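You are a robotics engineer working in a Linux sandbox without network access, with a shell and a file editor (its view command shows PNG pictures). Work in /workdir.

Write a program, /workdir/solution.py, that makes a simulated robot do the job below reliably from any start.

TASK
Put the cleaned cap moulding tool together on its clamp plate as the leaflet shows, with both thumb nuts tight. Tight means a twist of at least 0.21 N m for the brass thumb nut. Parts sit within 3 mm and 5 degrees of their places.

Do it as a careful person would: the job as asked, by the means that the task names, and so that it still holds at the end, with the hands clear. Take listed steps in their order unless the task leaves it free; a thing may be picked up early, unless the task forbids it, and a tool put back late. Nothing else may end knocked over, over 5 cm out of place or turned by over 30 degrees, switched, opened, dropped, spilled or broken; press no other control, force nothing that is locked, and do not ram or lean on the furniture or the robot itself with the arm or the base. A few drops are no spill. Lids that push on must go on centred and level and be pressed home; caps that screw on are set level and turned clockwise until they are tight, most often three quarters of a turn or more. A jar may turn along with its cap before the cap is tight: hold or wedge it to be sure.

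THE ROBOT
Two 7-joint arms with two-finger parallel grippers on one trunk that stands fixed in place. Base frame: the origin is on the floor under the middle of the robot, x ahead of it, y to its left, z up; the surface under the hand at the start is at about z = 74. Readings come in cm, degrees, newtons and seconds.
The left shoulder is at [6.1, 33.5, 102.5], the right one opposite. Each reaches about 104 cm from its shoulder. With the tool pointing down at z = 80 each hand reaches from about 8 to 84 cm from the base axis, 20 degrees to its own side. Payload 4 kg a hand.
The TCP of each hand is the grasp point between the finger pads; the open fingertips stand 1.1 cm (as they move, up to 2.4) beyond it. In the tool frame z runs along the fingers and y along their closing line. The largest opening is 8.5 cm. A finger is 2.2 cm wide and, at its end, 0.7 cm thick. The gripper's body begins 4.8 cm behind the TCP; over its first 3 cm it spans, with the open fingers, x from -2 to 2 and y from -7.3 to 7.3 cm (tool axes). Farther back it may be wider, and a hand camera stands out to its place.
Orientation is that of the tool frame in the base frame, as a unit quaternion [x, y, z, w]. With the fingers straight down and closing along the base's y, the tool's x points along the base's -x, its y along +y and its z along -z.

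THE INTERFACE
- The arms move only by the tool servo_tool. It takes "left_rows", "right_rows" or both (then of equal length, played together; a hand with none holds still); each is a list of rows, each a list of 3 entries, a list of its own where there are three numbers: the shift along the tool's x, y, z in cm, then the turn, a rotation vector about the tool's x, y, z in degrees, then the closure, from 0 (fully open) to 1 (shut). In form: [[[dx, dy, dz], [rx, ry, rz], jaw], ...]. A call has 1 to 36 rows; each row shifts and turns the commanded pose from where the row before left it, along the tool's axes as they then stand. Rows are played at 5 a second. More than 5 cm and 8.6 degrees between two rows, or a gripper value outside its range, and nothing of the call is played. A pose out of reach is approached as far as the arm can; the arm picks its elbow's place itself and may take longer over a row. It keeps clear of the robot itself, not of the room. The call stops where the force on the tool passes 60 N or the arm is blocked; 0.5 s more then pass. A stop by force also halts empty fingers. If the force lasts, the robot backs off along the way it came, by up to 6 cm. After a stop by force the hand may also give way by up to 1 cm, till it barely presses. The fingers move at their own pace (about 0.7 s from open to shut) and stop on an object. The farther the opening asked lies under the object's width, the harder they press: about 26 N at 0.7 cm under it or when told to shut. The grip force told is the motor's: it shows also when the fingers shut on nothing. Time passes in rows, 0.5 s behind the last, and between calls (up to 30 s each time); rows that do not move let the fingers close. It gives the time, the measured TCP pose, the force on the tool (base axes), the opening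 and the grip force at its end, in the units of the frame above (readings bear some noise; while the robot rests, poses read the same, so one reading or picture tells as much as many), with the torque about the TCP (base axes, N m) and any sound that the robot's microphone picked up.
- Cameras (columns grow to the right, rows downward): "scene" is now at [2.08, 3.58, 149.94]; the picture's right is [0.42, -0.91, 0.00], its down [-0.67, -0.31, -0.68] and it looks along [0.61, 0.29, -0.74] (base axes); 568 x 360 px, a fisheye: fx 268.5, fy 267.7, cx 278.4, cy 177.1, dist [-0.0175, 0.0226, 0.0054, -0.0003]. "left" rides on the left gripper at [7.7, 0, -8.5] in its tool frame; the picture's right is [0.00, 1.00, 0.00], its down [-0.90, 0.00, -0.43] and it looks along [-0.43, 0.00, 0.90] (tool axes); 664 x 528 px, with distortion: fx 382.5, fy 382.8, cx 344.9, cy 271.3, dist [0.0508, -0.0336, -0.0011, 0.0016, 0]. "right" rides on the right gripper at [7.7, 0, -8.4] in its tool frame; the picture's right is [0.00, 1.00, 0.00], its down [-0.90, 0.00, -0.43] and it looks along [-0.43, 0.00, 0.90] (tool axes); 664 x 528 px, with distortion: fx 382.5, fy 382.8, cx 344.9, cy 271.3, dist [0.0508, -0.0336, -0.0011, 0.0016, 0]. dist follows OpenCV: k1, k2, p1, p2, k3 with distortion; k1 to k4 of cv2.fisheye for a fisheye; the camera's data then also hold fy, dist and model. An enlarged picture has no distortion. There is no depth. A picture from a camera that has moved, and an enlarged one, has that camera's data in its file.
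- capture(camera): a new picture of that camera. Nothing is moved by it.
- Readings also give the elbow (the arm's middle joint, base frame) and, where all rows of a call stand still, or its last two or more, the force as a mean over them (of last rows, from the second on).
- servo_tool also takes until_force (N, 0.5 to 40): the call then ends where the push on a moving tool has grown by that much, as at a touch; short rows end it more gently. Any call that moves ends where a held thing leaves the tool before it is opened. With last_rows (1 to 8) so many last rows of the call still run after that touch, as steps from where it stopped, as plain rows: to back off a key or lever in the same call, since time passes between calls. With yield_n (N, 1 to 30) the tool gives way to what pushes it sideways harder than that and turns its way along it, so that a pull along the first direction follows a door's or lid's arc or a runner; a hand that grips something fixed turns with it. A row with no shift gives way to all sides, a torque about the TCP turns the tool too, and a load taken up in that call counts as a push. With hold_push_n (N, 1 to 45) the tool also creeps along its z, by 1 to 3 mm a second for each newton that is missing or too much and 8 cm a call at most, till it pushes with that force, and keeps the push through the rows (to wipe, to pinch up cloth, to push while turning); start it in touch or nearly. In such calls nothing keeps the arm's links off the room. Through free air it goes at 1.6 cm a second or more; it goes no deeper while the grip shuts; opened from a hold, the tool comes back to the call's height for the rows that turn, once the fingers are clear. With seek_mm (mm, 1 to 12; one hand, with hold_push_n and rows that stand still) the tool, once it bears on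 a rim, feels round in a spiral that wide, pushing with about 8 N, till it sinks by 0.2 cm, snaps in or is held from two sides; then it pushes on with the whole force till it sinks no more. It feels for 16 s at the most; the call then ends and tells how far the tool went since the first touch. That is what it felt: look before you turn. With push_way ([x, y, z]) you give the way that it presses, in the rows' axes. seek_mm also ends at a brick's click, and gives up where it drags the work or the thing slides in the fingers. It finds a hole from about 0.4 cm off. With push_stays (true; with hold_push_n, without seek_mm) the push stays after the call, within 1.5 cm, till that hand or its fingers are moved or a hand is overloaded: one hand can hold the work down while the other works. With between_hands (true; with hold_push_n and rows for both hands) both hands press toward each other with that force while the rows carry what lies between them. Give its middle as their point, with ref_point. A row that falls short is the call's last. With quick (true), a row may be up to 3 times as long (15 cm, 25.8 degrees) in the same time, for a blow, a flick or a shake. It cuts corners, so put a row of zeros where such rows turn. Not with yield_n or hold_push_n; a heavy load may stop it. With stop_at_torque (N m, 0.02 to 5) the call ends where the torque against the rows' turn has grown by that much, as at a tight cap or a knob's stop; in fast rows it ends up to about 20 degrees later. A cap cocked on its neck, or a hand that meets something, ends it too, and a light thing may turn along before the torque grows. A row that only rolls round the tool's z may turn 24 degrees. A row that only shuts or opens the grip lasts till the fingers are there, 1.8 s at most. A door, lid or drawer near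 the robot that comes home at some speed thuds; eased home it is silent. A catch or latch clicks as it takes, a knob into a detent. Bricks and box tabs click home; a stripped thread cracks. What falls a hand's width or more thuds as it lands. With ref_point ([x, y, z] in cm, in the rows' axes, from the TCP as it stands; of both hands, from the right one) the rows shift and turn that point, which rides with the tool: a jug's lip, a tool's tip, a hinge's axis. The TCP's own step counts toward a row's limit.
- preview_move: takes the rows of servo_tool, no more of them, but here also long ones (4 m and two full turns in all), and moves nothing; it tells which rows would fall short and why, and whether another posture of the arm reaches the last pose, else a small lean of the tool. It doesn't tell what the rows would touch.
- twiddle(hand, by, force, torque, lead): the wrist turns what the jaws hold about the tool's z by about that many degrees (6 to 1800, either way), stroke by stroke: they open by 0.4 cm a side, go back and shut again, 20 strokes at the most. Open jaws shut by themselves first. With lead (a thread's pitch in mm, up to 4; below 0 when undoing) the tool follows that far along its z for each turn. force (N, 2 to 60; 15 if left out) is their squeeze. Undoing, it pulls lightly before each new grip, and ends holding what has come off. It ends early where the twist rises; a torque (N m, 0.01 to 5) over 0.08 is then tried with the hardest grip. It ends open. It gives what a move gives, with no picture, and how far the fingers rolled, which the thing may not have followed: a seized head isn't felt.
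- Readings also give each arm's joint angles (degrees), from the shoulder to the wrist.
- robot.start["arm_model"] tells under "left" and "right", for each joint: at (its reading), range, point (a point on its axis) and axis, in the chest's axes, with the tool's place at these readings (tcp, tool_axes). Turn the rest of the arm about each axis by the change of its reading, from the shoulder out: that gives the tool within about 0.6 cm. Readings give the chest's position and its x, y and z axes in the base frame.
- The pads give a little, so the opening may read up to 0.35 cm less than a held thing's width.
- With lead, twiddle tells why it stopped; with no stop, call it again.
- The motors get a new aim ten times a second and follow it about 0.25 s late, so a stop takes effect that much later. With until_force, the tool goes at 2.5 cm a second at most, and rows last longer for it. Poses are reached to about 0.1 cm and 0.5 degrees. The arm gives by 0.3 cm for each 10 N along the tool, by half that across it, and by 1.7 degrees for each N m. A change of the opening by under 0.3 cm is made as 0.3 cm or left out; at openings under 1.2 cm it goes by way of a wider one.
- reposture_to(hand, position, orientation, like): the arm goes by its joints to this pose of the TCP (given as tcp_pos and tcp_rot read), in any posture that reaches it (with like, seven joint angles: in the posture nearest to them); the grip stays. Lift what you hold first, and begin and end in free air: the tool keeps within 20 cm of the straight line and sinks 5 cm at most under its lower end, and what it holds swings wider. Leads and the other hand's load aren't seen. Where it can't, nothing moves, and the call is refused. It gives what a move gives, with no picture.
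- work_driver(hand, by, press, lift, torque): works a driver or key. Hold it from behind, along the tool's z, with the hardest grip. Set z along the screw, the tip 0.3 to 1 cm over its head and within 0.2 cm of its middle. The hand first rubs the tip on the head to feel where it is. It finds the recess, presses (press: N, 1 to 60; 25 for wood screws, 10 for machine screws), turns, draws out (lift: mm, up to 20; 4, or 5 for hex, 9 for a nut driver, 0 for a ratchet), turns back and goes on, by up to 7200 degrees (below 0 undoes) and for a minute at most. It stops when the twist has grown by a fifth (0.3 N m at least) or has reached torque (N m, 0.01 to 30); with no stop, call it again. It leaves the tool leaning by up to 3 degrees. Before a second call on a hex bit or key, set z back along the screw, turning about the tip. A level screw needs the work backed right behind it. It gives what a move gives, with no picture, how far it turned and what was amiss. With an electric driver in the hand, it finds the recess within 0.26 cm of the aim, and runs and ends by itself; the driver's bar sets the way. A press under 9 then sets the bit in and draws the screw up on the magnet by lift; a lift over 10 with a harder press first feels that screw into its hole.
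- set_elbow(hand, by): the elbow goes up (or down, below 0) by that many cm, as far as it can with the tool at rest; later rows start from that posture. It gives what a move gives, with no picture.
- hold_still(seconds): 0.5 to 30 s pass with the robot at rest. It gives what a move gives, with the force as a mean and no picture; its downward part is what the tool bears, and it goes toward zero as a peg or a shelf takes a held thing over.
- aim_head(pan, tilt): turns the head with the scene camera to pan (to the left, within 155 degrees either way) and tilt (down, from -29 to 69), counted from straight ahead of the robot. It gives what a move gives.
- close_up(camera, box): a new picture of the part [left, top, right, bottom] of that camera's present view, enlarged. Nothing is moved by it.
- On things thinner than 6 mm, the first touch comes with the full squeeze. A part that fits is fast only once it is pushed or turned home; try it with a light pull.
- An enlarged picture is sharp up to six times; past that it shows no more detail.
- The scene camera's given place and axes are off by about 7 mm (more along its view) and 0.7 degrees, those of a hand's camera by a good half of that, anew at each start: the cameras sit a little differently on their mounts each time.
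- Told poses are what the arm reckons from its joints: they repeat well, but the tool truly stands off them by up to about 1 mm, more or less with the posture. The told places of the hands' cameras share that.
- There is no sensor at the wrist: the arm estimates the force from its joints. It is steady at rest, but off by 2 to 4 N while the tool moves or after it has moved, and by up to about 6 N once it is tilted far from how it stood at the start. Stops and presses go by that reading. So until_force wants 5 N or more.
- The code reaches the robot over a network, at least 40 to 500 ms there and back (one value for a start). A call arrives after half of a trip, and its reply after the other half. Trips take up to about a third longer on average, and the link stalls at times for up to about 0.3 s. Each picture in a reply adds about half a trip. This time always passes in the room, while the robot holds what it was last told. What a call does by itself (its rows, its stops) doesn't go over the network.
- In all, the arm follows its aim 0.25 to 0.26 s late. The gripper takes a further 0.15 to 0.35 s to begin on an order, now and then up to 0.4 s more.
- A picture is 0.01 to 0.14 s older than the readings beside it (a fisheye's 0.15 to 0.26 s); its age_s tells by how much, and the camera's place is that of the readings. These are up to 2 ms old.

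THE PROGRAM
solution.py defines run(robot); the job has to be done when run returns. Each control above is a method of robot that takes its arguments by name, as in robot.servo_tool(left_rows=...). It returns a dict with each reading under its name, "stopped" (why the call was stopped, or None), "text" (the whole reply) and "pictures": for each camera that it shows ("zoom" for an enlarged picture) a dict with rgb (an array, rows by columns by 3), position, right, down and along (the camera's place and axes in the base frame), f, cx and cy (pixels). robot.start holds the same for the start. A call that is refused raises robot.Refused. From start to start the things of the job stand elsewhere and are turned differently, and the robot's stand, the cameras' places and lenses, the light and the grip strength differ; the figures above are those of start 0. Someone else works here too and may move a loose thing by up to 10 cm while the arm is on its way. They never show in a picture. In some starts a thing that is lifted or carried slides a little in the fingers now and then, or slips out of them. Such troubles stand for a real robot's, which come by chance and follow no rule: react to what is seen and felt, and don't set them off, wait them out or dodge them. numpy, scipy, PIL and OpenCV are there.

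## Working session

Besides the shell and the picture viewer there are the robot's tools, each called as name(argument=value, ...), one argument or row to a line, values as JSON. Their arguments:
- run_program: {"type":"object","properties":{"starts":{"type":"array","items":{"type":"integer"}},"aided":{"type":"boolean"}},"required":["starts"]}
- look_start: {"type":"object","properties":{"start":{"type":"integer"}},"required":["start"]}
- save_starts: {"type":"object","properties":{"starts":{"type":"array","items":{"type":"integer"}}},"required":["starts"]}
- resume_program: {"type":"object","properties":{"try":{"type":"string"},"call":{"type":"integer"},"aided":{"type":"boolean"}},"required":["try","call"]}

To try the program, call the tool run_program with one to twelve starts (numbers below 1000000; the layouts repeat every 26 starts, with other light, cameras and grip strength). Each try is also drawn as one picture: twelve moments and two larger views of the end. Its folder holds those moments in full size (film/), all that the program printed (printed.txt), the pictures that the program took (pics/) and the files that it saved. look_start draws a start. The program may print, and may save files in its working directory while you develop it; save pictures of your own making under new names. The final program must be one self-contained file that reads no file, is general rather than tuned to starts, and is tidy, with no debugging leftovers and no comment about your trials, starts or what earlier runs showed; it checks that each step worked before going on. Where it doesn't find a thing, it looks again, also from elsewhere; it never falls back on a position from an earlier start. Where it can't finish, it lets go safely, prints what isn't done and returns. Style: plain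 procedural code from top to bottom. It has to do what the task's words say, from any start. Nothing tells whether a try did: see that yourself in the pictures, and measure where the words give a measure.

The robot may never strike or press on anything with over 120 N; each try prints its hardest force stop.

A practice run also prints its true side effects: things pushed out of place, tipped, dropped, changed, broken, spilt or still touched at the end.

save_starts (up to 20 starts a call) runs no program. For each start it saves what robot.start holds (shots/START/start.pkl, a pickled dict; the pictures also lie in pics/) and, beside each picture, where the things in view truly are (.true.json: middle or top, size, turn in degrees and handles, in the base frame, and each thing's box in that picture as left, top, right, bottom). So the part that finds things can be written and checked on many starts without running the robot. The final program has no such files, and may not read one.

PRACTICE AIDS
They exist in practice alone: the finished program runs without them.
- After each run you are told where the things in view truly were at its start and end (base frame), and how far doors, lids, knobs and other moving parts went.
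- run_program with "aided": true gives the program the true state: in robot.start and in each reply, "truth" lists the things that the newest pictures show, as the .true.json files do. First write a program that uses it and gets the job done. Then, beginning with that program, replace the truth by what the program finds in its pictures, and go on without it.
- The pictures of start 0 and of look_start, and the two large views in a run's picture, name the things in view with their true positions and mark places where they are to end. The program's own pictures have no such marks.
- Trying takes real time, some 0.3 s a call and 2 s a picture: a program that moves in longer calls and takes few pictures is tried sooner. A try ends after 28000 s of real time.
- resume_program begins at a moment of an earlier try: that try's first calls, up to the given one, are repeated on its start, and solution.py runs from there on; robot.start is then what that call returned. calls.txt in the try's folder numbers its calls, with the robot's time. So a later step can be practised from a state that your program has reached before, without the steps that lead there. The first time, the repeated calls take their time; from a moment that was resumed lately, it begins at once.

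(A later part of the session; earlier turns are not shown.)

```bash
cd /workdir; ls runs; cat runs/006*/printed.txt | cut -c1-200
```

```text
002_start1
003_start0
004_start0
005_start0
006_start0
006_start1
006_start12
006_start4
006_start5
006_start6
[52.2  3.  76.8]
left go [ 45.  35. 105.] 30 0 err [-0.01  0.01 -0.04] [ 0.16  0.28 -0.02] F [-0.1, -1.3, 0.8] J [-14.3, 12.6, -13.8, 92.0, 2.8, 76.0, 150.1] gap 8.52 t 2.3
right go [ 42. -22.  98.] 0 0 err [-0.08  0.    0.01] [ 0.   -0.11  0.  ] F [0.1, 1.7, 0.2] J [-26.3, 23.2, -59.0, 102.8, 21.7, 66.3, 140.4] gap 8.52 t 4.0
right go [ 42. -22.  98.] 0 0 err [-0.06  0.    0.  ] [ 0.    0.   -0.11] F [0.1, 1.8, 0.2] J [-26.3, 23.3, -59.0, 102.7, 21.7, 66.3, 140.4] gap 0.0 t 7.5
right go [53.43  3.   92.5 ] 0 0 err [ 0.02 -0.06 -0.03] [ 0.    0.   -0.11] F [0.0, 0.1, 0.4] J [18.3, 51.6, -45.0, 61.3, 34.3, 79.2, 122.6] gap 0.0 t 12.6
right go [45.92  3.   91.24] 0 -28 err [-0.02 -0.11  0.02] [-0.03 -0.13 -0.11] F [1.0, 0.4, -0.9] J [36.2, 31.9, -27.1, 101.7, 55.3, 47.5, 83.9] gap 0.0 t 15.0
right go [50.76  5.49 92.28] -60 -15 err [ 0.05 -0.08 -0.03] [-0.02  0.27 -0.09] F [-1.5, 1.5, -0.7] J [39.2, 48.8, -20.0, 58.8, 28.8, 81.7, 60.5] gap 0.0 t 18.5
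right go [52.2   1.77 92.5 ] -90 0 err [ 0.01 -0.09  0.  ] [-0.08  0.24  0.  ] F [0.4, 1.9, -0.1] J [26.8, 43.6, -20.3, 67.0, 14.5, 71.6, 43.7] gap 0.0 t 21.2
right go [52.2  -4.75 90.51] -90 25 err [-0.02 -0.1  -0.08] [0.04 0.08 0.18] F [0.8, -0.7, -0.5] J [-4.2, 39.4, -36.1, 92.2, -1.5, 43.9, 67.6] gap 0.0 t 23.8
right go [44.45  3.   90.51] -180 25 err [ 0.01 -0.01 -0.02] [0.09 0.18 0.14] F [-0.5, -1.1, -2.6] J [84.6, 34.1, 44.8, 103.7, -8.7, 33.2, -42.3] gap 0.0 t 27.9
right go [50.97  3.   92.5 ] -180 0 err [-0.   -0.04 -0.07] [-0.    0.23  0.11] F [0.3, 0.8, 0.6] J [53.5, 43.3, 29.8, 69.1, -20.8, 72.6, -24.5] gap 0.0 t 30.3
right go [52.2   4.23 92.5 ] -270 0 err [ 0.05 -0.03 -0.08] [0.16 0.   0.16] F [-0.7, 0.0, -1.8] J [60.7, 50.2, 50.1, 64.5, -36.7, 80.2, -106.2] gap 0.0 t 34.4
right go [52.2  -2.52 91.55] -270 -25 err [ 0.   -0.08 -0.04] [0.18 0.17 0.04] F [0.5, 3.4, 0.2] J [44.8, 37.8, 39.5, 91.8, -54.5, 64.0, -74.5] gap 0.0 t 36.8
right go [ 45. -10. 105.] -180 0 err [ 0.   -0.02  0.  ] [-0.11  0.11 -0.11] F [0.7, 0.7, -1.3] J [52.7, 21.4, 32.9, 82.0, -11.4, 79.9, -19.5] gap 0.0 t 41.1
right go [ 45. -35. 105.] -30 0 err [-0.02  0.02  0.01] [ 0.06  0.22 -0.09] F [-0.4, 0.9, -1.4] J [10.7, 11.8, 17.2, 92.7, -3.5, 76.2, 157.0] gap 0.0 t 46.2
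left go [42. 22. 98.] 0 0 err [-0.04 -0.1  -0.07] [0.   0.   0.23] F [0.6, -0.2, -0.2] J [-2.5, 15.2, -24.5, 103.4, 7.0, 62.9, 155.8] gap 8.52 t 48.4
left go [42. 22. 98.] 0 0 err [-0.02 -0.07 -0.05] [0.   0.   0.11] F [0.5, -0.1, -0.1] J [-2.6, 15.2, -24.4, 103.4, 7.0, 62.9, 155.8] gap 0.0 t 51.7
left go [53.43  3.   92.5 ] 0 0 err [-0.1  -0.07 -0.08] [-0.11  0.11  0.11] F [0.3, -0.9, 0.0] J [21.2, 41.7, -21.5, 71.2, 15.1, 69.9, 137.2] gap 0.0 t 56.2
left go [45.92  3.   91.24] 0 -28 err [-0.07  0.   -0.04] [-0.03  0.12 -0.11] F [-0.5, -1.0, -1.5] J [51.1, 24.1, 2.0, 111.2, 39.9, 32.3, 98.6] gap 0.0 t 58.7
left go [50.76  0.51 92.28] 60 -15 err [-0.    0.   -0.04] [-0.12  0.06  0.11] F [-0.5, -0.6, -1.0] J [46.7, 41.1, 5.4, 71.4, 11.6, 71.4, 73.4] gap 0.0 t 62.2
left go [52.2   4.23 92.5 ] 90 0 err [ 0.02 -0.04  0.  ] [ 0.16 -0.   -0.16] F [-0.3, -0.6, -0.3] J [36.1, 37.3, 7.5, 76.3, -4.8, 66.6, 61.6] gap 0.0 t 64.8
left go [52.2  10.75 90.51] 90 25 err [-0.04 -0.02 -0.04] [ 0.27 -0.27 -0.11] F [-0.6, 0.0, 1.7] J [6.6, 32.4, -7.2, 96.3, -27.3, 49.0, 95.0] gap 0.0 t 67.3
left go [44.45  3.   90.51] 180 25 err [-0.03 -0.06 -0.03] [ 0.02  0.07 -0.11] F [-0.3, -1.0, -1.8] J [93.4, 36.9, 65.6, 112.7, -33.9, 32.8, -13.2] gap 0.0 t 71.4
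left go [50.97  3.   92.5 ] 180 0 err [0.03 0.03 0.  ] [ 0.11 -0.11 -0.  ] F [-1.0, -0.3, -0.3] J [60.9, 44.4, 52.4, 77.9, -35.0, 74.6, -7.4] gap 0.0 t 73.8
left go [52.2   1.77 92.5 ] 270 0 err [-0.01  0.02 -0.06] [-0.24  0.08  0.16] F [-1.0, -0.3, -0.6] J [66.2, 54.1, 71.7, 74.5, -50.5, 84.7, -89.4] gap 0.0 t 77.9
left go [52.2   8.52 91.55] 270 -25 err [-0.03  0.01  0.04] [ 0.11 -0.08  0.14] F [-0.4, 0.2, 1.1] J [50.3, 44.1, 62.6, 95.8, -65.5, 78.6, -59.4] gap 0.0 t 80.3
left go [ 45.  10. 105.] 180 0 err [-0.02 -0.01  0.02] [-0.11  0.23 -0.  ] F [-0.2, 0.2, 0.3] J [67.8, 26.7, 59.3, 82.7, -23.0, 83.2, -8.7] gap 0.0 t 84.6
left go [ 45.  35. 105.] 30 0 err [-0.02 -0.01 -0.04] [ 0.14 -0.08 -0.13] F [0.1, -0.4, -0.8] J [24.8, 12.5, 35.0, 93.6, -7.4, 76.1, 161.2] gap 0.0 t 89.7
[52.2  3.  76.8]
left go [ 45.  35. 105.] 30 0 err [0.01 0.02 0.  ] [ 0.03 -0.11  0.2 ] F [1.4, 0.5, -1.2] J [-17.5, 12.7, -18.1, 92.0, 4.1, 75.8, 149.0] gap 8.53 t 2.5
right go [ 42. -22.  98.] 0 0 err [-0.02  0.   -0.02] [ 0.   -0.11 -0.11] F [-0.5, -1.6, 0.2] J [-26.4, 23.3, -59.1, 102.8, 21.8, 66.2, 140.4] gap 8.53 t 4.3
right go [ 42. -22.  98.] 0 0 err [ 0.    0.   -0.01] [ 0.   -0.11 -0.11] F [-0.5, -1.5, 0.3] J [-26.3, 23.3, -59.0, 102.8, 21.8, 66.2, 140.5] gap 0.0 t 7.4
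right go [53.43  3.   92.5 ] 0 0 err [-0.02 -0.03 -0.02] [ 0.    0.   -0.11] F [-1.4, -0.7, 1.8] J [18.3, 51.5, -45.0, 61.4, 34.4, 79.1, 122.5] gap 0.0 t 12.0
right go [45.92  3.   91.24] 0 -28 err [-0.07 -0.06  0.03] [ 0.08 -0.02 -0.14] F [-1.0, 0.7, -1.0] J [36.1, 32.0, -27.3, 101.6, 55.3, 47.7, 83.8] gap 0.0 t 14.3
right go [50.76  5.49 92.28] -60 -15 err [-0.04 -0.06 -0.01] [-0.02  0.01  0.07] F [-1.9, -0.6, -0.6] J [39.3, 48.8, -20.1, 59.0, 29.0, 81.7, 60.1] gap 0.0 t 17.6
right go [52.2   1.77 92.5 ] -90 0 err [ 0.01  0.01 -0.02] [-0.24 -0.08  0.16] F [0.3, 0.2, -0.1] J [27.0, 43.7, -20.2, 66.7, 14.8, 71.9, 43.2] gap 0.0 t 20.0
right go [52.2  -4.75 90.51] -90 25 err [ 0.   -0.06 -0.05] [ 0.33 -0.01 -0.01] F [0.3, -1.1, 1.1] J [-4.2, 39.6, -36.2, 91.8, -1.3, 44.4, 67.7] gap 0.0 t 22.4
right go [44.45  3.   90.51] -180 25 err [-0.02 -0.01 -0.02] [ 0.22 -0.04  0.05] F [-2.1, -1.1, -1.2] J [84.5, 34.1, 44.9, 103.6, -9.1, 33.6, -41.7] gap 0.0 t 26.2
right go [50.97  3.   92.5 ] -180 0 err [ 0.08 -0.1  -0.03] [-0.11  0.11  0.11] F [-1.0, -0.7, 0.7] J [53.5, 43.5, 30.2, 68.7, -21.1, 73.1, -24.3] gap 0.0 t 28.4
right go [52.2   4.23 92.5 ] -270 0 err [ 0.01 -0.09 -0.05] [0.16 0.   0.32] F [-1.7, 0.0, -0.3] J [60.5, 49.9, 49.3, 64.6, -36.0, 79.9, -106.8] gap 0.0 t 32.3
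right go [52.2  -2.52 91.55] -270 -25 err [ 0.04 -0.09 -0.03] [ 0.12 -0.16 -0.19] F [-0.6, -1.3, -0.2] J [44.8, 37.9, 39.8, 91.9, -55.1, 64.3, -73.7] gap 0.0 t 34.5
right go [ 45. -10. 105.] -180 0 err [-0.02 -0.08  0.  ] [ 0.   -0.11  0.11] F [-0.4, -1.2, -0.2] J [51.7, 21.3, 31.8, 82.0, -11.3, 80.0, -19.8] gap 0.0 t 38.6
right go [ 45. -35. 105.] -30 0 err [ 0.01 -0.03 -0.02] [-0.11  0.03 -0.2 ] F [-1.5, -0.9, 1.6] J [9.2, 11.7, 15.4, 92.9, -3.3, 75.9, 157.0] gap 0.0 t 43.6
left go [42. 22. 98.] 0 0 err [ 0.01 -0.04 -0.03] [0.23 0.23 0.23] F [-0.4, -0.2, -1.0] J [-5.9, 15.8, -28.4, 103.2, 8.1, 63.2, 154.9] gap 8.53 t 45.8
left go [42. 22. 98.] 0 0 err [ 0.   -0.02 -0.01] [0.23 0.23 0.11] F [-0.5, -0.1, -0.9] J [-5.9, 15.8, -28.4, 103.2, 8.0, 63.2, 154.9] gap 0.0 t 48.9
left go [53.43  3.   92.5 ] 0 0 err [-0.04 -0.07 -0.04] [0.11 0.   0.11] F [-0.8, -0.1, -0.4] J [19.0, 42.4, -25.8, 71.1, 18.1, 70.4, 135.2] gap 0.0 t 53.1
left go [45.92  3.   91.24] 0 -28 err [-0.05  0.02  0.03] [ 0.19 -0.13  0.31] F [0.1, 0.7, -1.9] J [48.4, 24.0, -1.5, 111.3, 42.5, 32.9, 96.6] gap 0.0 t 55.5
left go [50.76  0.51 92.28] 60 -15 err [-0.06 -0.05 -0.02] [ 0.17 -0.03 -0.09] F [-0.2, -0.2, -1.6] J [45.1, 40.9, 2.2, 71.7, 13.9, 71.3, 71.5] gap 0.0 t 58.8
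left go [52.2   4.23 92.5 ] 90 0 err [-0.04 -0.06  0.04] [ 0.  0. -0.] F [-0.2, -0.4, -0.3] J [34.2, 37.3, 4.3, 76.1, -2.8, 66.7, 60.3] gap 0.0 t 61.2
left go [52.2  10.75 90.51] 90 25 err [-0.08  0.   -0.03] [ 0.1  -0.09 -0.06] F [-0.3, 0.5, 1.1] J [4.1, 32.8, -10.6, 96.1, -25.1, 48.5, 93.5] gap 0.0 t 63.5
left go [44.45  3.   90.51] 180 25 err [-0.06 -0.04  0.02] [-0.09  0.07 -0.14] F [0.2, 1.5, -2.0] J [92.7, 35.9, 63.9, 112.9, -31.7, 31.9, -15.2] gap 0.0 t 67.3
left go [50.97  3.   92.5 ] 180 0 err [-0.04 -0.02 -0.07] [ 0.11 -0.   -0.  ] F [-1.9, -0.7, -0.7] J [60.3, 43.8, 50.8, 78.1, -33.8, 73.9, -8.3] gap 0.0 t 69.6
left go [52.2   1.77 92.5 ] 270 0 err [-0.05 -0.03 -0.04] [-0.16  0.16 -0.16] F [-0.1, 1.4, 0.3] J [65.7, 52.9, 69.2, 74.4, -48.4, 83.4, -90.8] gap 0.0 t 73.5
left go [52.2   8.52 91.55] 270 -25 err [-0.02  0.02  0.04] [-0.11  0.01  0.27] F [0.9, 0.9, 0.0] J [49.5, 43.0, 60.4, 95.9, -64.4, 76.9, -60.0] gap 0.0 t 75.7
left go [ 45.  10. 105.] 180 0 err [-0.02 -0.03  0.03] [ 0.23 -0.11  0.11] F [0.1, 0.4, -0.6] J [66.0, 26.1, 56.0, 82.2, -21.4, 83.1, -10.1] gap 0.0 t 79.8
left go [ 45.  35. 105.] 30 0 err [-0.02 -0.04  0.03] [ 0.19  0.17 -0.13] F [-1.1, -0.5, -1.2] J [22.6, 12.4, 32.5, 93.3, -7.1, 76.4, 160.9] gap 0.0 t 84.8
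[52.2  8.  76.8]
left go [ 45.  35. 105.] 30 0 err [ 0.    0.01 -0.03] [-0.03  0.11 -0.27] F [0.6, 0.0, -0.6] J [-28.8, 14.5, -32.9, 91.5, 8.0, 76.4, 144.6] gap 8.53 t 2.0
right go [ 42. -22.  98.] 0 0 err [-0.07 -0.02  0.  ] [0.   0.11 0.  ] F [-0.2, 1.5, 1.4] J [-30.4, 27.2, -67.5, 102.6, 26.9, 68.6, 134.8] gap 8.53 t 3.7
right go [ 42. -22.  98.] 0 0 err [-0.06 -0.03  0.03] [0. 0. 0.] F [-0.2, 1.5, 1.3] J [-30.4, 27.2, -67.5, 102.6, 26.9, 68.6, 134.9] gap 0.0 t 6.4
right go [53.43  8.   92.5 ] 0 0 err [-0.09 -0.07  0.  ] [0. 0. 0.] F [-1.3, 1.3, 0.9] J [23.9, 56.7, -48.6, 51.7, 39.1, 84.7, 119.8] gap 0.0 t 11.0
right go [45.92  8.   91.24] 0 -28 err [-0.08 -0.06  0.03] [-0.14 -0.13 -0.08] F [0.5, 1.1, -1.7] J [36.4, 38.3, -35.0, 93.2, 59.2, 56.1, 81.1] gap 0.0 t 13.0
right go [50.76 10.49 92.28] -60 -15 err [-0.09 -0.05 -0.  ] [-0.06  0.02 -0.24] F [-1.0, 1.2, -0.4] J [42.0, 55.8, -26.9, 45.9, 35.0, 89.7, 58.2] gap 0.0 t 16.0
right go [52.2   6.77 92.5 ] -90 0 err [-0.09 -0.05  0.06] [-0.24  0.08 -0.16] F [-0.3, 1.9, 0.5] J [28.8, 49.3, -28.3, 57.8, 21.7, 77.3, 37.1] gap 0.0 t 18.2
right go [52.2   0.25 90.51] -90 25 err [-0.06 -0.02  0.05] [ 0.1  -0.09 -0.06] F [-3.7, 1.4, -0.1] J [-1.3, 43.5, -43.1, 88.0, 9.4, 44.5, 54.5] gap 0.0 t 20.1
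right go [44.45  8.   90.51] -180 25 err [-0.09 -0.08  0.02] [-0.14  0.07  0.09] F [0.0, 1.9, -0.9] J [74.5, 34.6, 25.2, 94.6, 10.2, 39.1, -62.3] gap 0.0 t 23.7
right go [50.97  8.   92.5 ] -180 0 err [ 0.01 -0.06 -0.02] [ 0.11 -0.11 -0.11] F [-1.8, 1.3, -0.8] J [46.7, 46.4, 10.2, 58.8, -7.7, 75.5, -37.5] gap 0.0 t 25.7
right go [52.2   9.23 92.5 ] -270 0 err [-0.04 -0.07 -0.01] [-0.24  0.08 -0.16] F [-0.4, 0.0, 0.7] J [53.7, 50.6, 28.9, 53.5, -22.3, 80.7, -120.3] gap 0.0 t 29.3
right go [52.2   2.48 91.55] -270 -25 err [-0.04 -0.09  0.02] [-0.25 -0.07 -0.03] F [-2.7, 2.2, -0.4] J [36.8, 36.7, 18.4, 86.8, -42.5, 55.7, -88.7] gap 0.0 t 31.3
right go [ 45. -10. 105.] -180 0 err [-0.07 -0.06 -0.01] [-0.23 -0.11 -0.11] F [0.1, 0.6, 0.1] J [36.2, 20.0, 8.5, 81.2, -2.9, 79.2, -27.6] gap 0.0 t 35.0
right go [ 45. -35. 105.] -30 0 err [-0.02 -0.05  0.02] [-0.25 -0.05  0.02] F [-1.2, 1.8, -0.1] J [-8.2, 11.8, -6.1, 92.4, 1.2, 75.6, 151.8] gap 0.0 t 39.9
left go [42. 22. 98.] 0 0 err [-0.01  0.   -0.03] [ 0.    0.11 -0.11] F [0.3, -0.4, -1.5] J [-15.6, 18.2, -42.0, 102.9, 13.4, 64.1, 149.0] gap 8.53 t 42.0
left go [42. 22. 98.] 0 0 err [-0.01  0.02 -0.01] [ 0.    0.11 -0.23] F [0.6, -0.4, -1.3] J [-15.6, 18.2, -42.0, 102.9, 13.4, 64.0, 149.0] gap 0.0 t 44.5
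left go [53.43  8.   92.5 ] 0 0 err [ 0.07 -0.03 -0.11] [-0.11  0.11 -0.11] F [-0.5, 0.5, -0.1] J [8.5, 41.6, -35.8, 76.7, 24.5, 69.5, 134.0] gap 0.0 t 48.2
left go [45.92  8.   91.24] 0 -28 err [ 0.03  0.01 -0.03] [-0.11 -0.02  0.03] F [1.5, -3.7, -0.7] J [34.0, 21.3, -13.4, 117.2, 51.3, 32.2, 92.2] gap 0.0 t 50.3
left go [50.76  5.51 92.28] 60 -15 err [ 0.04  0.03 -0.04] [-0.03 -0.14 -0.06] F [-1.1, -0.9, -0.7] J [34.9, 37.4, -9.0, 79.3, 21.8, 68.4, 68.7] gap 0.0 t 53.2
left go [52.2   9.23 92.5 ] 90 0 err [ 0.04 -0.01  0.01] [ 0.24  0.08 -0.16] F [1.3, -0.7, -0.6] J [22.0, 34.6, -8.5, 81.7, 5.4, 63.8, 58.6] gap 0.0 t 55.4
left go [52.2  15.75 90.51] 90 25 err [0.03 0.01 0.04] [ 0.22 -0.09  0.13] F [1.8, 0.3, 0.5] J [-10.2, 33.8, -23.2, 97.0, -16.0, 48.3, 91.6] gap 0.0 t 57.4
left go [44.45  8.   90.51] 180 25 err [ 0.07 -0.01  0.01] [ 0.   -0.04 -0.  ] F [0.5, -1.4, 0.1] J [86.9, 28.8, 58.8, 119.1, -23.7, 25.4, -16.3] gap 0.0 t 61.1
left go [50.97  8.   92.5 ] 180 0 err [ 0.05 -0.03 -0.02] [ 0.23 -0.   -0.  ] F [0.1, 0.9, 0.3] J [55.2, 39.0, 45.5, 83.9, -28.5, 69.1, -5.9] gap 0.0 t 63.1
left go [52.2   6.77 92.5 ] 270 0 err [ 0.05  0.03 -0.03] [-0.16  0.16  0.08] F [-0.9, 1.2, -0.7] J [62.8, 48.6, 66.2, 80.6, -44.2, 78.8, -85.8] gap 0.0 t 66.6
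left go [52.2  13.52 91.55] 270 -25 err [ 0.06 -0.01 -0.02] [-0.12 -0.    0.19] F [1.7, 0.5, -0.1] J [42.5, 40.3, 56.6, 97.8, -60.5, 75.4, -55.6] gap 0.0 t 68.6
left go [ 45.  10. 105.] 180 0 err [ 0.   -0.01  0.04] [0.   0.   0.11] F [1.0, -0.8, 0.4] J [62.6, 24.3, 49.5, 82.3, -18.4, 81.8, -13.0] gap 0.0 t 72.4
left go [ 45.  35. 105.] 30 0 err [-0.02  0.01 -0.04] [-0.02 -0.36 -0.13] F [0.1, -0.3, 0.2] J [20.5, 12.0, 29.3, 93.5, -5.9, 75.8, 159.7] gap 0.0 t 77.3
[57.2  3.  76.8]
left go [ 45.  35. 105.] 30 0 err [ 0.04 -0.02 -0.04] [ 0.16  0.28 -0.02] F [1.4, -2.0, 1.7] J [-16.5, 12.8, -16.6, 91.8, 3.4, 76.0, 149.5] gap 8.53 t 2.0
right go [ 42. -22.  98.] 0 0 err [-0.04 -0.01  0.  ] [0.   0.11 0.11] F [0.5, 0.7, -0.6] J [-19.7, 19.6, -47.9, 102.8, 15.9, 64.7, 146.4] gap 8.53 t 3.8
right go [ 42. -22.  98.] 0 0 err [-0.04  0.02 -0.01] [0.   0.11 0.  ] F [0.3, 0.8, -0.6] J [-19.6, 19.7, -47.9, 102.8, 16.0, 64.7, 146.4] gap 0.0 t 6.1
right go [58.43  3.   92.5 ] 0 0 err [-0.04 -0.05 -0.09] [0.23 0.11 0.  ] F [-0.8, -1.6, -1.3] J [21.8, 55.5, -37.0, 48.3, 29.9, 83.7, 131.3] gap 0.0 t 10.1
right go [50.92  3.   91.24] 0 -28 err [-0.13 -0.05 -0.01] [ 0.   -0.02  0.  ] F [0.3, -0.6, -0.4] J [36.6, 34.0, -20.1, 95.6, 49.9, 44.9, 93.8] gap 0.0 t 11.9
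right go [55.76  5.49 92.28] -60 -15 err [-0.11 -0.07 -0.02] [ 0.18  0.16 -0.12] F [-1.0, -2.3, -2.1] J [39.8, 53.7, -13.5, 47.3, 24.9, 85.4, 68.4] gap 0.0 t 14.7
right go [57.2   1.77 92.5 ] -90 0 err [-0.03 -0.05  0.03] [0.16 0.   0.  ] F [0.2, 0.5, -1.6] J [28.0, 49.1, -14.6, 54.7, 11.1, 77.6, 49.8] gap 0.0 t 16.7
right go [57.2  -4.75 90.51] -90 25 err [-0.05 -0.1  -0.07] [-0.3  -0.01 -0.15] F [0.7, 1.0, -1.1] J [-0.4, 43.0, -29.8, 82.0, -4.5, 49.6, 72.0] gap 0.0 t 18.4
right go [49.45  3.   90.51] -180 25 err [-0.03 -0.01 -0.04] [-0.14 -0.04  0.09] F [1.5, -1.9, -0.1] J [72.5, 35.3, 35.4, 97.0, -3.4, 35.0, -43.2] gap 0.0 t 21.8
right go [55.97  3.   92.5 ] -180 0 err [-0.04 -0.07 -0.04] [0.23 0.11 0.11] F [-0.1, -0.2, -0.5] J [43.6, 47.7, 18.7, 57.3, -14.2, 76.8, -27.6] gap 0.0 t 23.5
right go [57.2   4.23 92.5 ] -270 0 err [-0.01 -0.06 -0.05] [0.08 0.08 0.  ] F [-0.4, -1.1, -1.5] J [49.4, 52.6, 36.0, 51.6, -28.0, 82.6, -111.7] gap 0.0 t 26.9
right go [57.2  -2.52 91.55] -270 -25 err [-0.04 -0.09 -0.04] [-0.18 -0.15 -0.04] F [-0.3, -2.1, -0.6] J [33.2, 40.8, 26.1, 80.8, -47.0, 63.9, -81.1] gap 0.0 t 28.7
right go [ 45. -10. 105.] -180 0 err [-0.06 -0.03  0.01] [0.34 0.11 0.  ] F [0.6, -0.4, -0.8] J [41.2, 19.8, 15.9, 81.9, -5.6, 78.7, -25.1] gap 0.0 t 32.2
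right go [ 45. -35. 105.] -30 0 err [-0.05 -0.04 -0.04] [-0.36 -0.02  0.27] F [-0.3, 0.3, 0.0] J [-0.2, 11.5, 3.9, 92.9, -1.1, 75.5, 153.9] gap 0.0 t 37.0
left go [42. 22. 98.] 0 0 err [ 0.01  0.02 -0.07] [0.23 0.11 0.23] F [1.7, 3.2, 3.3] J [-4.8, 15.5, -27.0, 103.4, 7.6, 62.9, 155.3] gap 8.53 t 39.0
left go [42. 22. 98.] 0 0 err [ 0.    0.   -0.06] [0.23 0.11 0.11] F [1.7, 3.2, 3.2] J [-4.8, 15.5, -27.0, 103.4, 7.6, 62.9, 155.3] gap 0.0 t 41.4
left go [58.43  3.   92.5 ] 0 0 err [ 0.02 -0.01 -0.07] [0. 0. 0.] F [0.0, 0.6, 3.1] J [19.5, 48.0, -23.6, 59.2, 17.8, 75.9, 139.8] gap 0.0 t 45.1
left go [50.92  3.   91.24] 0 -28 err [-0.03  0.03 -0.09] [-0.08  0.12  0.14] F [2.8, 0.7, 1.0] J [40.8, 27.9, -5.1, 104.6, 41.3, 34.0, 103.1] gap 0.0 t 47.0
left go [55.76  0.51 92.28] 60 -15 err [-0.01  0.01 -0.13] [ 0.07 -0.09 -0.07] F [0.6, 0.7, 2.3] J [40.6, 46.3, -0.1, 61.3, 15.4, 75.7, 75.0] gap 0.0 t 49.7
left go [57.2   4.23 92.5 ] 90 0 err [ 0.06 -0.03 -0.01] [ 0.16 -0.16 -0.  ] F [1.3, -0.7, 2.3] J [30.1, 43.2, 1.5, 64.8, -0.8, 71.9, 61.2] gap 0.0 t 51.7
left go [57.2  10.75 90.51] 90 25 err [-0.02  0.   -0.1 ] [-0.04  0.    0.16] F [1.2, -0.7, 1.8] J [2.0, 38.7, -13.4, 85.4, -20.3, 53.0, 89.8] gap 0.0 t 53.5
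left go [49.45  3.   90.51] 180 25 err [ 0.03 -0.03 -0.04] [-0.06 -0.04 -0.25] F [1.7, 1.4, 0.2] J [80.2, 35.9, 54.3, 106.1, -26.5, 32.1, -17.1] gap 0.0 t 56.8
left go [55.97  3.   92.5 ] 180 0 err [ 0.04  0.02 -0.03] [ 0.23  0.11 -0.11] F [0.6, 0.3, 1.0] J [48.8, 45.9, 37.7, 66.9, -26.7, 75.6, -13.5] gap 0.0 t 58.6
left go [57.2   1.77 92.5 ] 270 0 err [-0.03  0.02 -0.03] [-0.16  0.   -0.08] F [0.3, 2.3, 3.2] J [54.8, 52.8, 56.5, 62.9, -42.0, 83.2, -96.5] gap 0.0 t 62.0
left go [57.2   8.52 91.55] 270 -25 err [ 0.06 -0.01 -0.03] [-0.03  0.09  0.25] F [0.0, 0.3, 1.6] J [38.2, 43.3, 45.7, 84.9, -57.9, 73.5, -67.5] gap 0.0 t 63.7
left go [ 45.  10. 105.] 180 0 err [-0.05  0.02 -0.07] [ 0.    0.11 -0.  ] F [2.0, 0.1, 0.2] J [57.0, 22.3, 39.7, 82.4, -14.2, 80.3, -16.9] gap 0.0 t 67.3
left go [ 45.  35. 105.] 30 0 err [-0.02  0.04 -0.12] [0.08 0.14 0.2 ] F [1.5, -0.1, 1.2] J [15.8, 11.9, 23.7, 93.3, -5.0, 75.9, 158.9] gap 0.0 t 72.1
[52.2 -7.  76.8]
left go [ 45.  35. 105.] 30 0 err [-0.02  0.04  0.05] [0.11 0.03 0.09] F [-1.2, -0.3, 0.9] J [-11.9, 12.2, -10.8, 92.1, 2.3, 75.9, 150.8] gap 8.5 t 2.6
right go [ 42. -22.  98.] 0 0 err [-0.05 -0.04  0.03] [-0.11 -0.11  0.  ] F [0.5, -1.7, -0.2] J [-34.0, 33.8, -78.3, 102.6, 34.7, 72.9, 126.5] gap 8.5 t 4.2
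right go [ 42. -22.  98.] 0 0 err [-0.04 -0.05  0.03] [-0.11 -0.11  0.  ] F [0.6, -1.6, 0.0] J [-34.1, 33.8, -78.4, 102.6, 34.7, 72.9, 126.6] gap 0.0 t 6.3
right go [53.43 -7.   92.5 ] 0 0 err [ 0.09 -0.01  0.01] [0.   0.11 0.  ] F [1.7, 0.9, -1.6] J [-0.1, 51.0, -61.1, 75.1, 43.9, 78.4, 120.4] gap 0.0 t 9.9
right go [45.92 -7.   91.24] 0 -28 err [0.05 0.   0.05] [-0.06  0.09 -0.22] F [2.5, 0.7, -1.4] J [11.0, 29.2, -47.6, 115.1, 67.1, 47.1, 79.0] gap 0.0 t 11.7
right go [50.76 -4.51 92.28] -60 -15 err [ 0.02  0.01 -0.02] [0.21 0.16 0.14] F [-2.4, -0.7, 0.8] J [21.0, 43.3, -37.3, 76.8, 39.6, 76.8, 55.7] gap 0.0 t 14.5
right go [52.2  -8.23 92.5 ] -90 0 err [0.1  0.01 0.07] [-0.    0.32 -0.16] F [-0.1, -0.3, -2.0] J [7.2, 40.3, -37.3, 79.6, 24.7, 68.2, 43.1] gap 0.0 t 16.5
right go [ 52.2  -14.75  90.51] -90 25 err [ 0.03 -0.03  0.04] [-0.18  0.07 -0.29] F [0.0, -0.7, -2.1] J [-25.9, 43.4, -53.6, 96.2, 13.1, 47.2, 65.7] gap 0.0 t 18.3
right go [44.45 -7.   90.51] -180 25 err [0.06 0.03 0.  ] [ 0.36 -0.04 -0.04] F [0.6, -2.5, -2.0] J [70.0, 22.7, 32.6, 117.4, 9.8, 24.2, -49.7] gap 0.0 t 21.8
right go [50.97 -7.   92.5 ] -180 0 err [ 0.05 -0.05 -0.04] [0.11 0.23 0.23] F [-1.8, -0.9, -1.9] J [39.3, 34.5, 15.8, 82.4, -9.8, 64.3, -22.1] gap 0.0 t 23.6
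right go [52.2  -5.77 92.5 ] -270 0 err [ 0.   -0.04  0.06] [ 0.08 -0.08  0.16] F [0.6, -1.2, -1.7] J [51.6, 39.7, 38.3, 79.0, -25.0, 69.6, -101.3] gap 0.0 t 27.1
right go [ 52.2  -12.52  91.55] -270 -25 err [ 0.01 -0.05  0.05] [-0.04  0.19 -0.16] F [1.4, 0.7, 0.1] J [26.8, 32.4, 26.9, 96.6, -45.6, 61.2, -68.1] gap 0.0 t 28.9
right go [ 45. -10. 105.] -180 0 err [0.01 0.03 0.04] [-0.11 -0.   -0.11] F [0.2, 0.7, -1.4] J [40.4, 20.1, 14.5, 81.4, -5.0, 79.2, -25.6] gap 0.0 t 32.5
right go [ 45. -35. 105.] -30 0 err [-0.03 -0.02  0.02] [-0.25 -0.05  0.27] F [-1.5, 1.5, -1.5] J [-2.2, 11.6, 1.4, 92.6, -0.5, 75.7, 153.5] gap 0.0 t 37.3
left go [42. 22. 98.] 0 0 err [-0.07  0.    0.03] [-0.23  0.23 -0.23] F [-1.5, 0.5, 2.1] J [-0.1, 14.9, -21.5, 103.3, 6.3, 63.3, 156.2] gap 8.5 t 39.3
left go [42. 22. 98.] 0 0 err [-0.05  0.03  0.06] [-0.34  0.23  0.  ] F [-1.4, -0.1, 1.6] J [-0.3, 14.9, -21.5, 103.3, 6.3, 63.3, 156.5] gap 0.0 t 41.4
left go [53.43 -7.   92.5 ] 0 0 err [-0.01  0.01 -0.07] [0. 0. 0.] F [-2.3, 0.3, 0.4] J [32.3, 49.8, -19.2, 54.3, 14.9, 77.9, 131.8] gap 0.0 t 45.6
left go [45.92 -7.   91.24] 0 -28 err [-0.07  0.07 -0.05] [-0.11  0.34  0.03] F [-1.0, 0.1, -0.8] J [58.1, 32.5, 1.2, 95.5, 34.9, 41.8, 98.4] gap 0.0 t 47.4
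left go [50.76 -9.49 92.28] 60 -15 err [-0.01  0.04 -0.07] [-0.28 -0.16 -0.03] F [-2.6, -0.4, -0.3] J [52.4, 52.4, 5.7, 48.8, 9.8, 84.3, 69.8] gap 0.0 t 50.2
left go [52.2  -5.77 92.5 ] 90 0 err [-0.05  0.04 -0.01] [-0.   -0.16 -0.16] F [-2.2, -0.9, 1.0] J [43.1, 45.5, 7.0, 60.4, -5.1, 74.5, 53.2] gap 0.0 t 52.2
left go [52.2   0.75 90.51] 90 25 err [ 0.    0.04 -0.01] [ 0.1  -0.09 -0.06] F [-2.2, 0.0, 0.5] J [17.1, 35.9, -8.5, 89.8, -24.6, 47.0, 82.1] gap 0.0 t 54.0
left go [44.45 -7.   90.51] 180 25 err [-0.04  0.11  0.01] [ 0.09 -0.04  0.14] F [-1.0, 0.0, 0.9] J [90.9, 41.4, 55.1, 97.1, -22.6, 40.1, -33.6] gap 0.0 t 57.4
left go [50.97 -7.   92.5 ] 180 0 err [-0.02 -0.01 -0.04] [ 0.    0.23 -0.11] F [-1.9, 0.2, 0.1] J [59.6, 48.9, 41.2, 62.0, -30.3, 78.6, -23.4] gap 0.0 t 59.2
left go [52.2  -8.23 92.5 ] 270 0 err [-0.06  0.08 -0.12] [-0.08  0.08 -0.  ] F [-1.6, 0.4, -0.1] J [63.5, 55.8, 58.1, 57.0, -44.5, 86.4, -108.0] gap 0.0 t 62.6
left go [52.2  -1.48 91.55] 270 -25 err [0.07 0.09 0.05] [-0.06 -0.07  0.1 ] F [-0.6, 1.2, 1.0] J [53.6, 42.7, 50.2, 88.6, -61.7, 69.4, -75.4] gap 0.0 t 64.5
left go [ 45.  10. 105.] 180 0 err [-0.01  0.03 -0.03] [0.11 0.23 0.11] F [-0.5, -0.8, 0.5] J [60.4, 23.2, 45.3, 82.5, -16.4, 81.0, -14.7] gap 0.0 t 68.0
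left go [ 45.  35. 105.] 30 0 err [-0.03 -0.02  0.03] [ 0.25 -0.05 -0.13] F [-1.9, -1.9, 0.3] J [18.8, 11.9, 27.4, 93.4, -5.7, 75.9, 159.4] gap 0.0 t 72.8
[52.2  3.  76.8]
left go [ 45.  35. 105.] 30 0 err [-0.03  0.02 -0.03] [ 0.14 -0.08 -0.02] F [-1.3, -1.3, 0.4] J [-28.7, 14.4, -32.8, 91.8, 8.0, 76.0, 144.9] gap 8.51 t 2.4
right go [ 42. -22.  98.] 0 0 err [ 0.03 -0.04  0.02] [ 0.   -0.11 -0.11] F [0.5, 1.2, -0.4] J [-24.2, 21.9, -55.3, 102.7, 19.7, 65.6, 142.6] gap 8.51 t 4.0
right go [ 42. -22.  98.] 0 0 err [ 0.05 -0.02  0.02] [ 0.    0.   -0.11] F [0.4, 1.3, -0.5] J [-24.2, 22.0, -55.3, 102.7, 19.8, 65.7, 142.6] gap 0.0 t 6.3
right go [53.43  3.   92.5 ] 0 0 err [-0.02 -0.06 -0.08] [ 0.    0.   -0.11] F [0.2, -0.8, -0.4] J [19.0, 51.0, -42.8, 61.4, 32.6, 78.5, 123.6] gap 0.0 t 10.4
right go [45.92  3.   91.24] 0 -28 err [ 0.01 -0.05  0.05] [ 0.14 -0.13  0.08] F [0.0, 0.4, 0.2] J [38.1, 31.6, -24.3, 101.5, 53.7, 46.7, 84.8] gap 0.0 t 12.2
right go [50.76  5.49 92.28] -60 -15 err [ 0.01 -0.03  0.01] [-0.02  0.01  0.07] F [0.0, 1.9, -0.5] J [40.4, 48.6, -17.6, 58.7, 27.2, 81.5, 61.2] gap 0.0 t 14.9
right go [52.2   1.77 92.5 ] -90 0 err [ 0.07 -0.06 -0.06] [-0.24  0.08  0.16] F [0.2, 0.6, -1.5] J [28.0, 43.3, -17.8, 67.1, 12.8, 71.2, 44.5] gap 0.0 t 16.9
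right go [52.2  -4.75 90.51] -90 25 err [-0.01 -0.08 -0.03] [ 0.04  0.   -0.16] F [0.4, -0.1, -0.3] J [-2.9, 38.7, -33.9, 92.3, -3.7, 43.9, 69.7] gap 0.0 t 18.7
right go [44.45  3.   90.51] -180 25 err [ 0.07 -0.06  0.01] [0.09 0.07 0.14] F [0.5, 0.5, -0.5] J [85.8, 34.8, 47.2, 103.6, -11.7, 33.8, -39.4] gap 0.0 t 22.1
right go [50.97  3.   92.5 ] -180 0 err [ 0.04 -0.05 -0.03] [-0.34 -0.    0.  ] F [-0.2, -0.7, -0.8] J [54.7, 44.1, 32.5, 68.4, -22.6, 73.8, -23.3] gap 0.0 t 23.9
right go [52.2   4.23 92.5 ] -270 0 err [-0.01 -0.08 -0.11] [0.16 0.   0.16] F [-0.9, 1.2, 0.4] J [61.7, 50.9, 52.6, 64.7, -38.6, 80.9, -105.1] gap 0.0 t 27.2
right go [52.2  -2.52 91.55] -270 -25 err [ 0.06 -0.11 -0.04] [-0.11 -0.08 -0.14] F [0.8, -1.6, -0.3] J [45.9, 38.7, 42.1, 91.6, -56.2, 65.7, -73.2] gap 0.0 t 28.9
right go [ 45. -10. 105.] -180 0 err [-0.06 -0.05 -0.09] [-0.    0.11  0.11] F [0.0, 0.5, 0.1] J [54.6, 21.7, 35.9, 82.3, -12.7, 80.0, -18.4] gap 0.0 t 32.5
right go [ 45. -35. 105.] -30 0 err [-0.06 -0.04 -0.02] [-0.08  0.14 -0.09] F [0.4, 0.1, -0.2] J [11.9, 11.7, 18.8, 93.1, -4.0, 75.9, 157.6] gap 0.0 t 37.3
left go [42. 22. 98.] 0 0 err [-0.07 -0.02 -0.07] [0.11 0.34 0.23] F [0.9, 0.9, 0.5] J [-15.6, 18.3, -41.9, 103.0, 13.2, 64.0, 149.4] gap 8.51 t 39.3
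left go [42. 22. 98.] 0 0 err [-0.05  0.02 -0.04] [0.11 0.23 0.11] F [0.9, 1.1, 0.5] J [-15.7, 18.2, -41.9, 103.0, 13.2, 64.0, 149.4] gap 0.0 t 41.8
left go [53.43  3.   92.5 ] 0 0 err [-0.05 -0.09 -0.12] [0.   0.   0.11] F [-0.2, -0.9, -0.2] J [14.7, 44.5, -35.3, 70.9, 25.2, 72.1, 130.4] gap 0.0 t 45.6
left go [45.92  3.   91.24] 0 -28 err [-0.1  -0.02 -0.02] [ 0.   -0.13  0.  ] F [1.8, 0.4, 1.3] J [39.4, 25.0, -14.1, 110.9, 50.1, 36.9, 89.8] gap 0.0 t 47.5
left go [50.76  0.51 92.28] 60 -15 err [-0.05 -0.09 -0.07] [-0.34 -0.06 -0.02] F [-1.5, 1.6, -0.3] J [39.2, 41.9, -9.1, 70.7, 21.3, 73.6, 66.5] gap 0.0 t 50.3
left go [52.2   4.23 92.5 ] 90 0 err [-0.05 -0.03  0.  ] [ 0.08  0.24 -0.16] F [-0.6, -0.8, -0.1] J [26.9, 37.7, -8.8, 75.9, 5.7, 66.6, 53.8] gap 0.0 t 52.2
left go [52.2  10.75 90.51] 90 25 err [-0.04 -0.06 -0.14] [-0.08 -0.07 -0.02] F [-0.7, 0.2, 0.0] J [-3.5, 34.6, -22.6, 95.6, -15.8, 46.4, 85.7] gap 0.0 t 54.0
left go [44.45  3.   90.51] 180 25 err [-0.04 -0.07 -0.03] [-0.09 -0.04 -0.14] F [-0.6, 0.9, 0.5] J [89.2, 33.1, 57.6, 112.6, -23.3, 29.9, -23.0] gap 0.0 t 57.4
left go [50.97  3.   92.5 ] 180 0 err [-0.02 -0.04 -0.08] [ 0.11  0.23 -0.  ] F [-1.1, 0.0, 1.7] J [57.4, 41.7, 43.9, 78.2, -29.0, 71.4, -11.7] gap 0.0 t 59.1
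left go [52.2   1.77 92.5 ] 270 0 err [ 0.   -0.02 -0.04] [0.   0.   0.16] F [-0.4, 0.8, -2.5] J [63.8, 50.4, 63.3, 74.2, -44.2, 80.8, -93.1] gap 0.0 t 62.5
left go [52.2   8.52 91.55] 270 -25 err [-0.08 -0.03 -0.07] [0.13 0.09 0.22] F [-0.6, -0.2, -0.4] J [46.9, 40.6, 54.5, 95.8, -61.1, 73.1, -62.2] gap 0.0 t 64.3
left go [ 45.  10. 105.] 180 0 err [-0.04 -0.06  0.  ] [ 0.11  0.11 -0.  ] F [0.6, -1.2, -2.7] J [61.7, 23.8, 47.7, 82.3, -17.5, 81.5, -14.0] gap 0.0 t 67.8
left go [ 45.  35. 105.] 30 0 err [-0.08 -0.07 -0.03] [0.22 0.06 0.09] F [-0.2, -0.2, -0.3] J [18.8, 12.0, 27.4, 93.4, -5.9, 76.0, 159.6] gap 0.0 t 72.7
```

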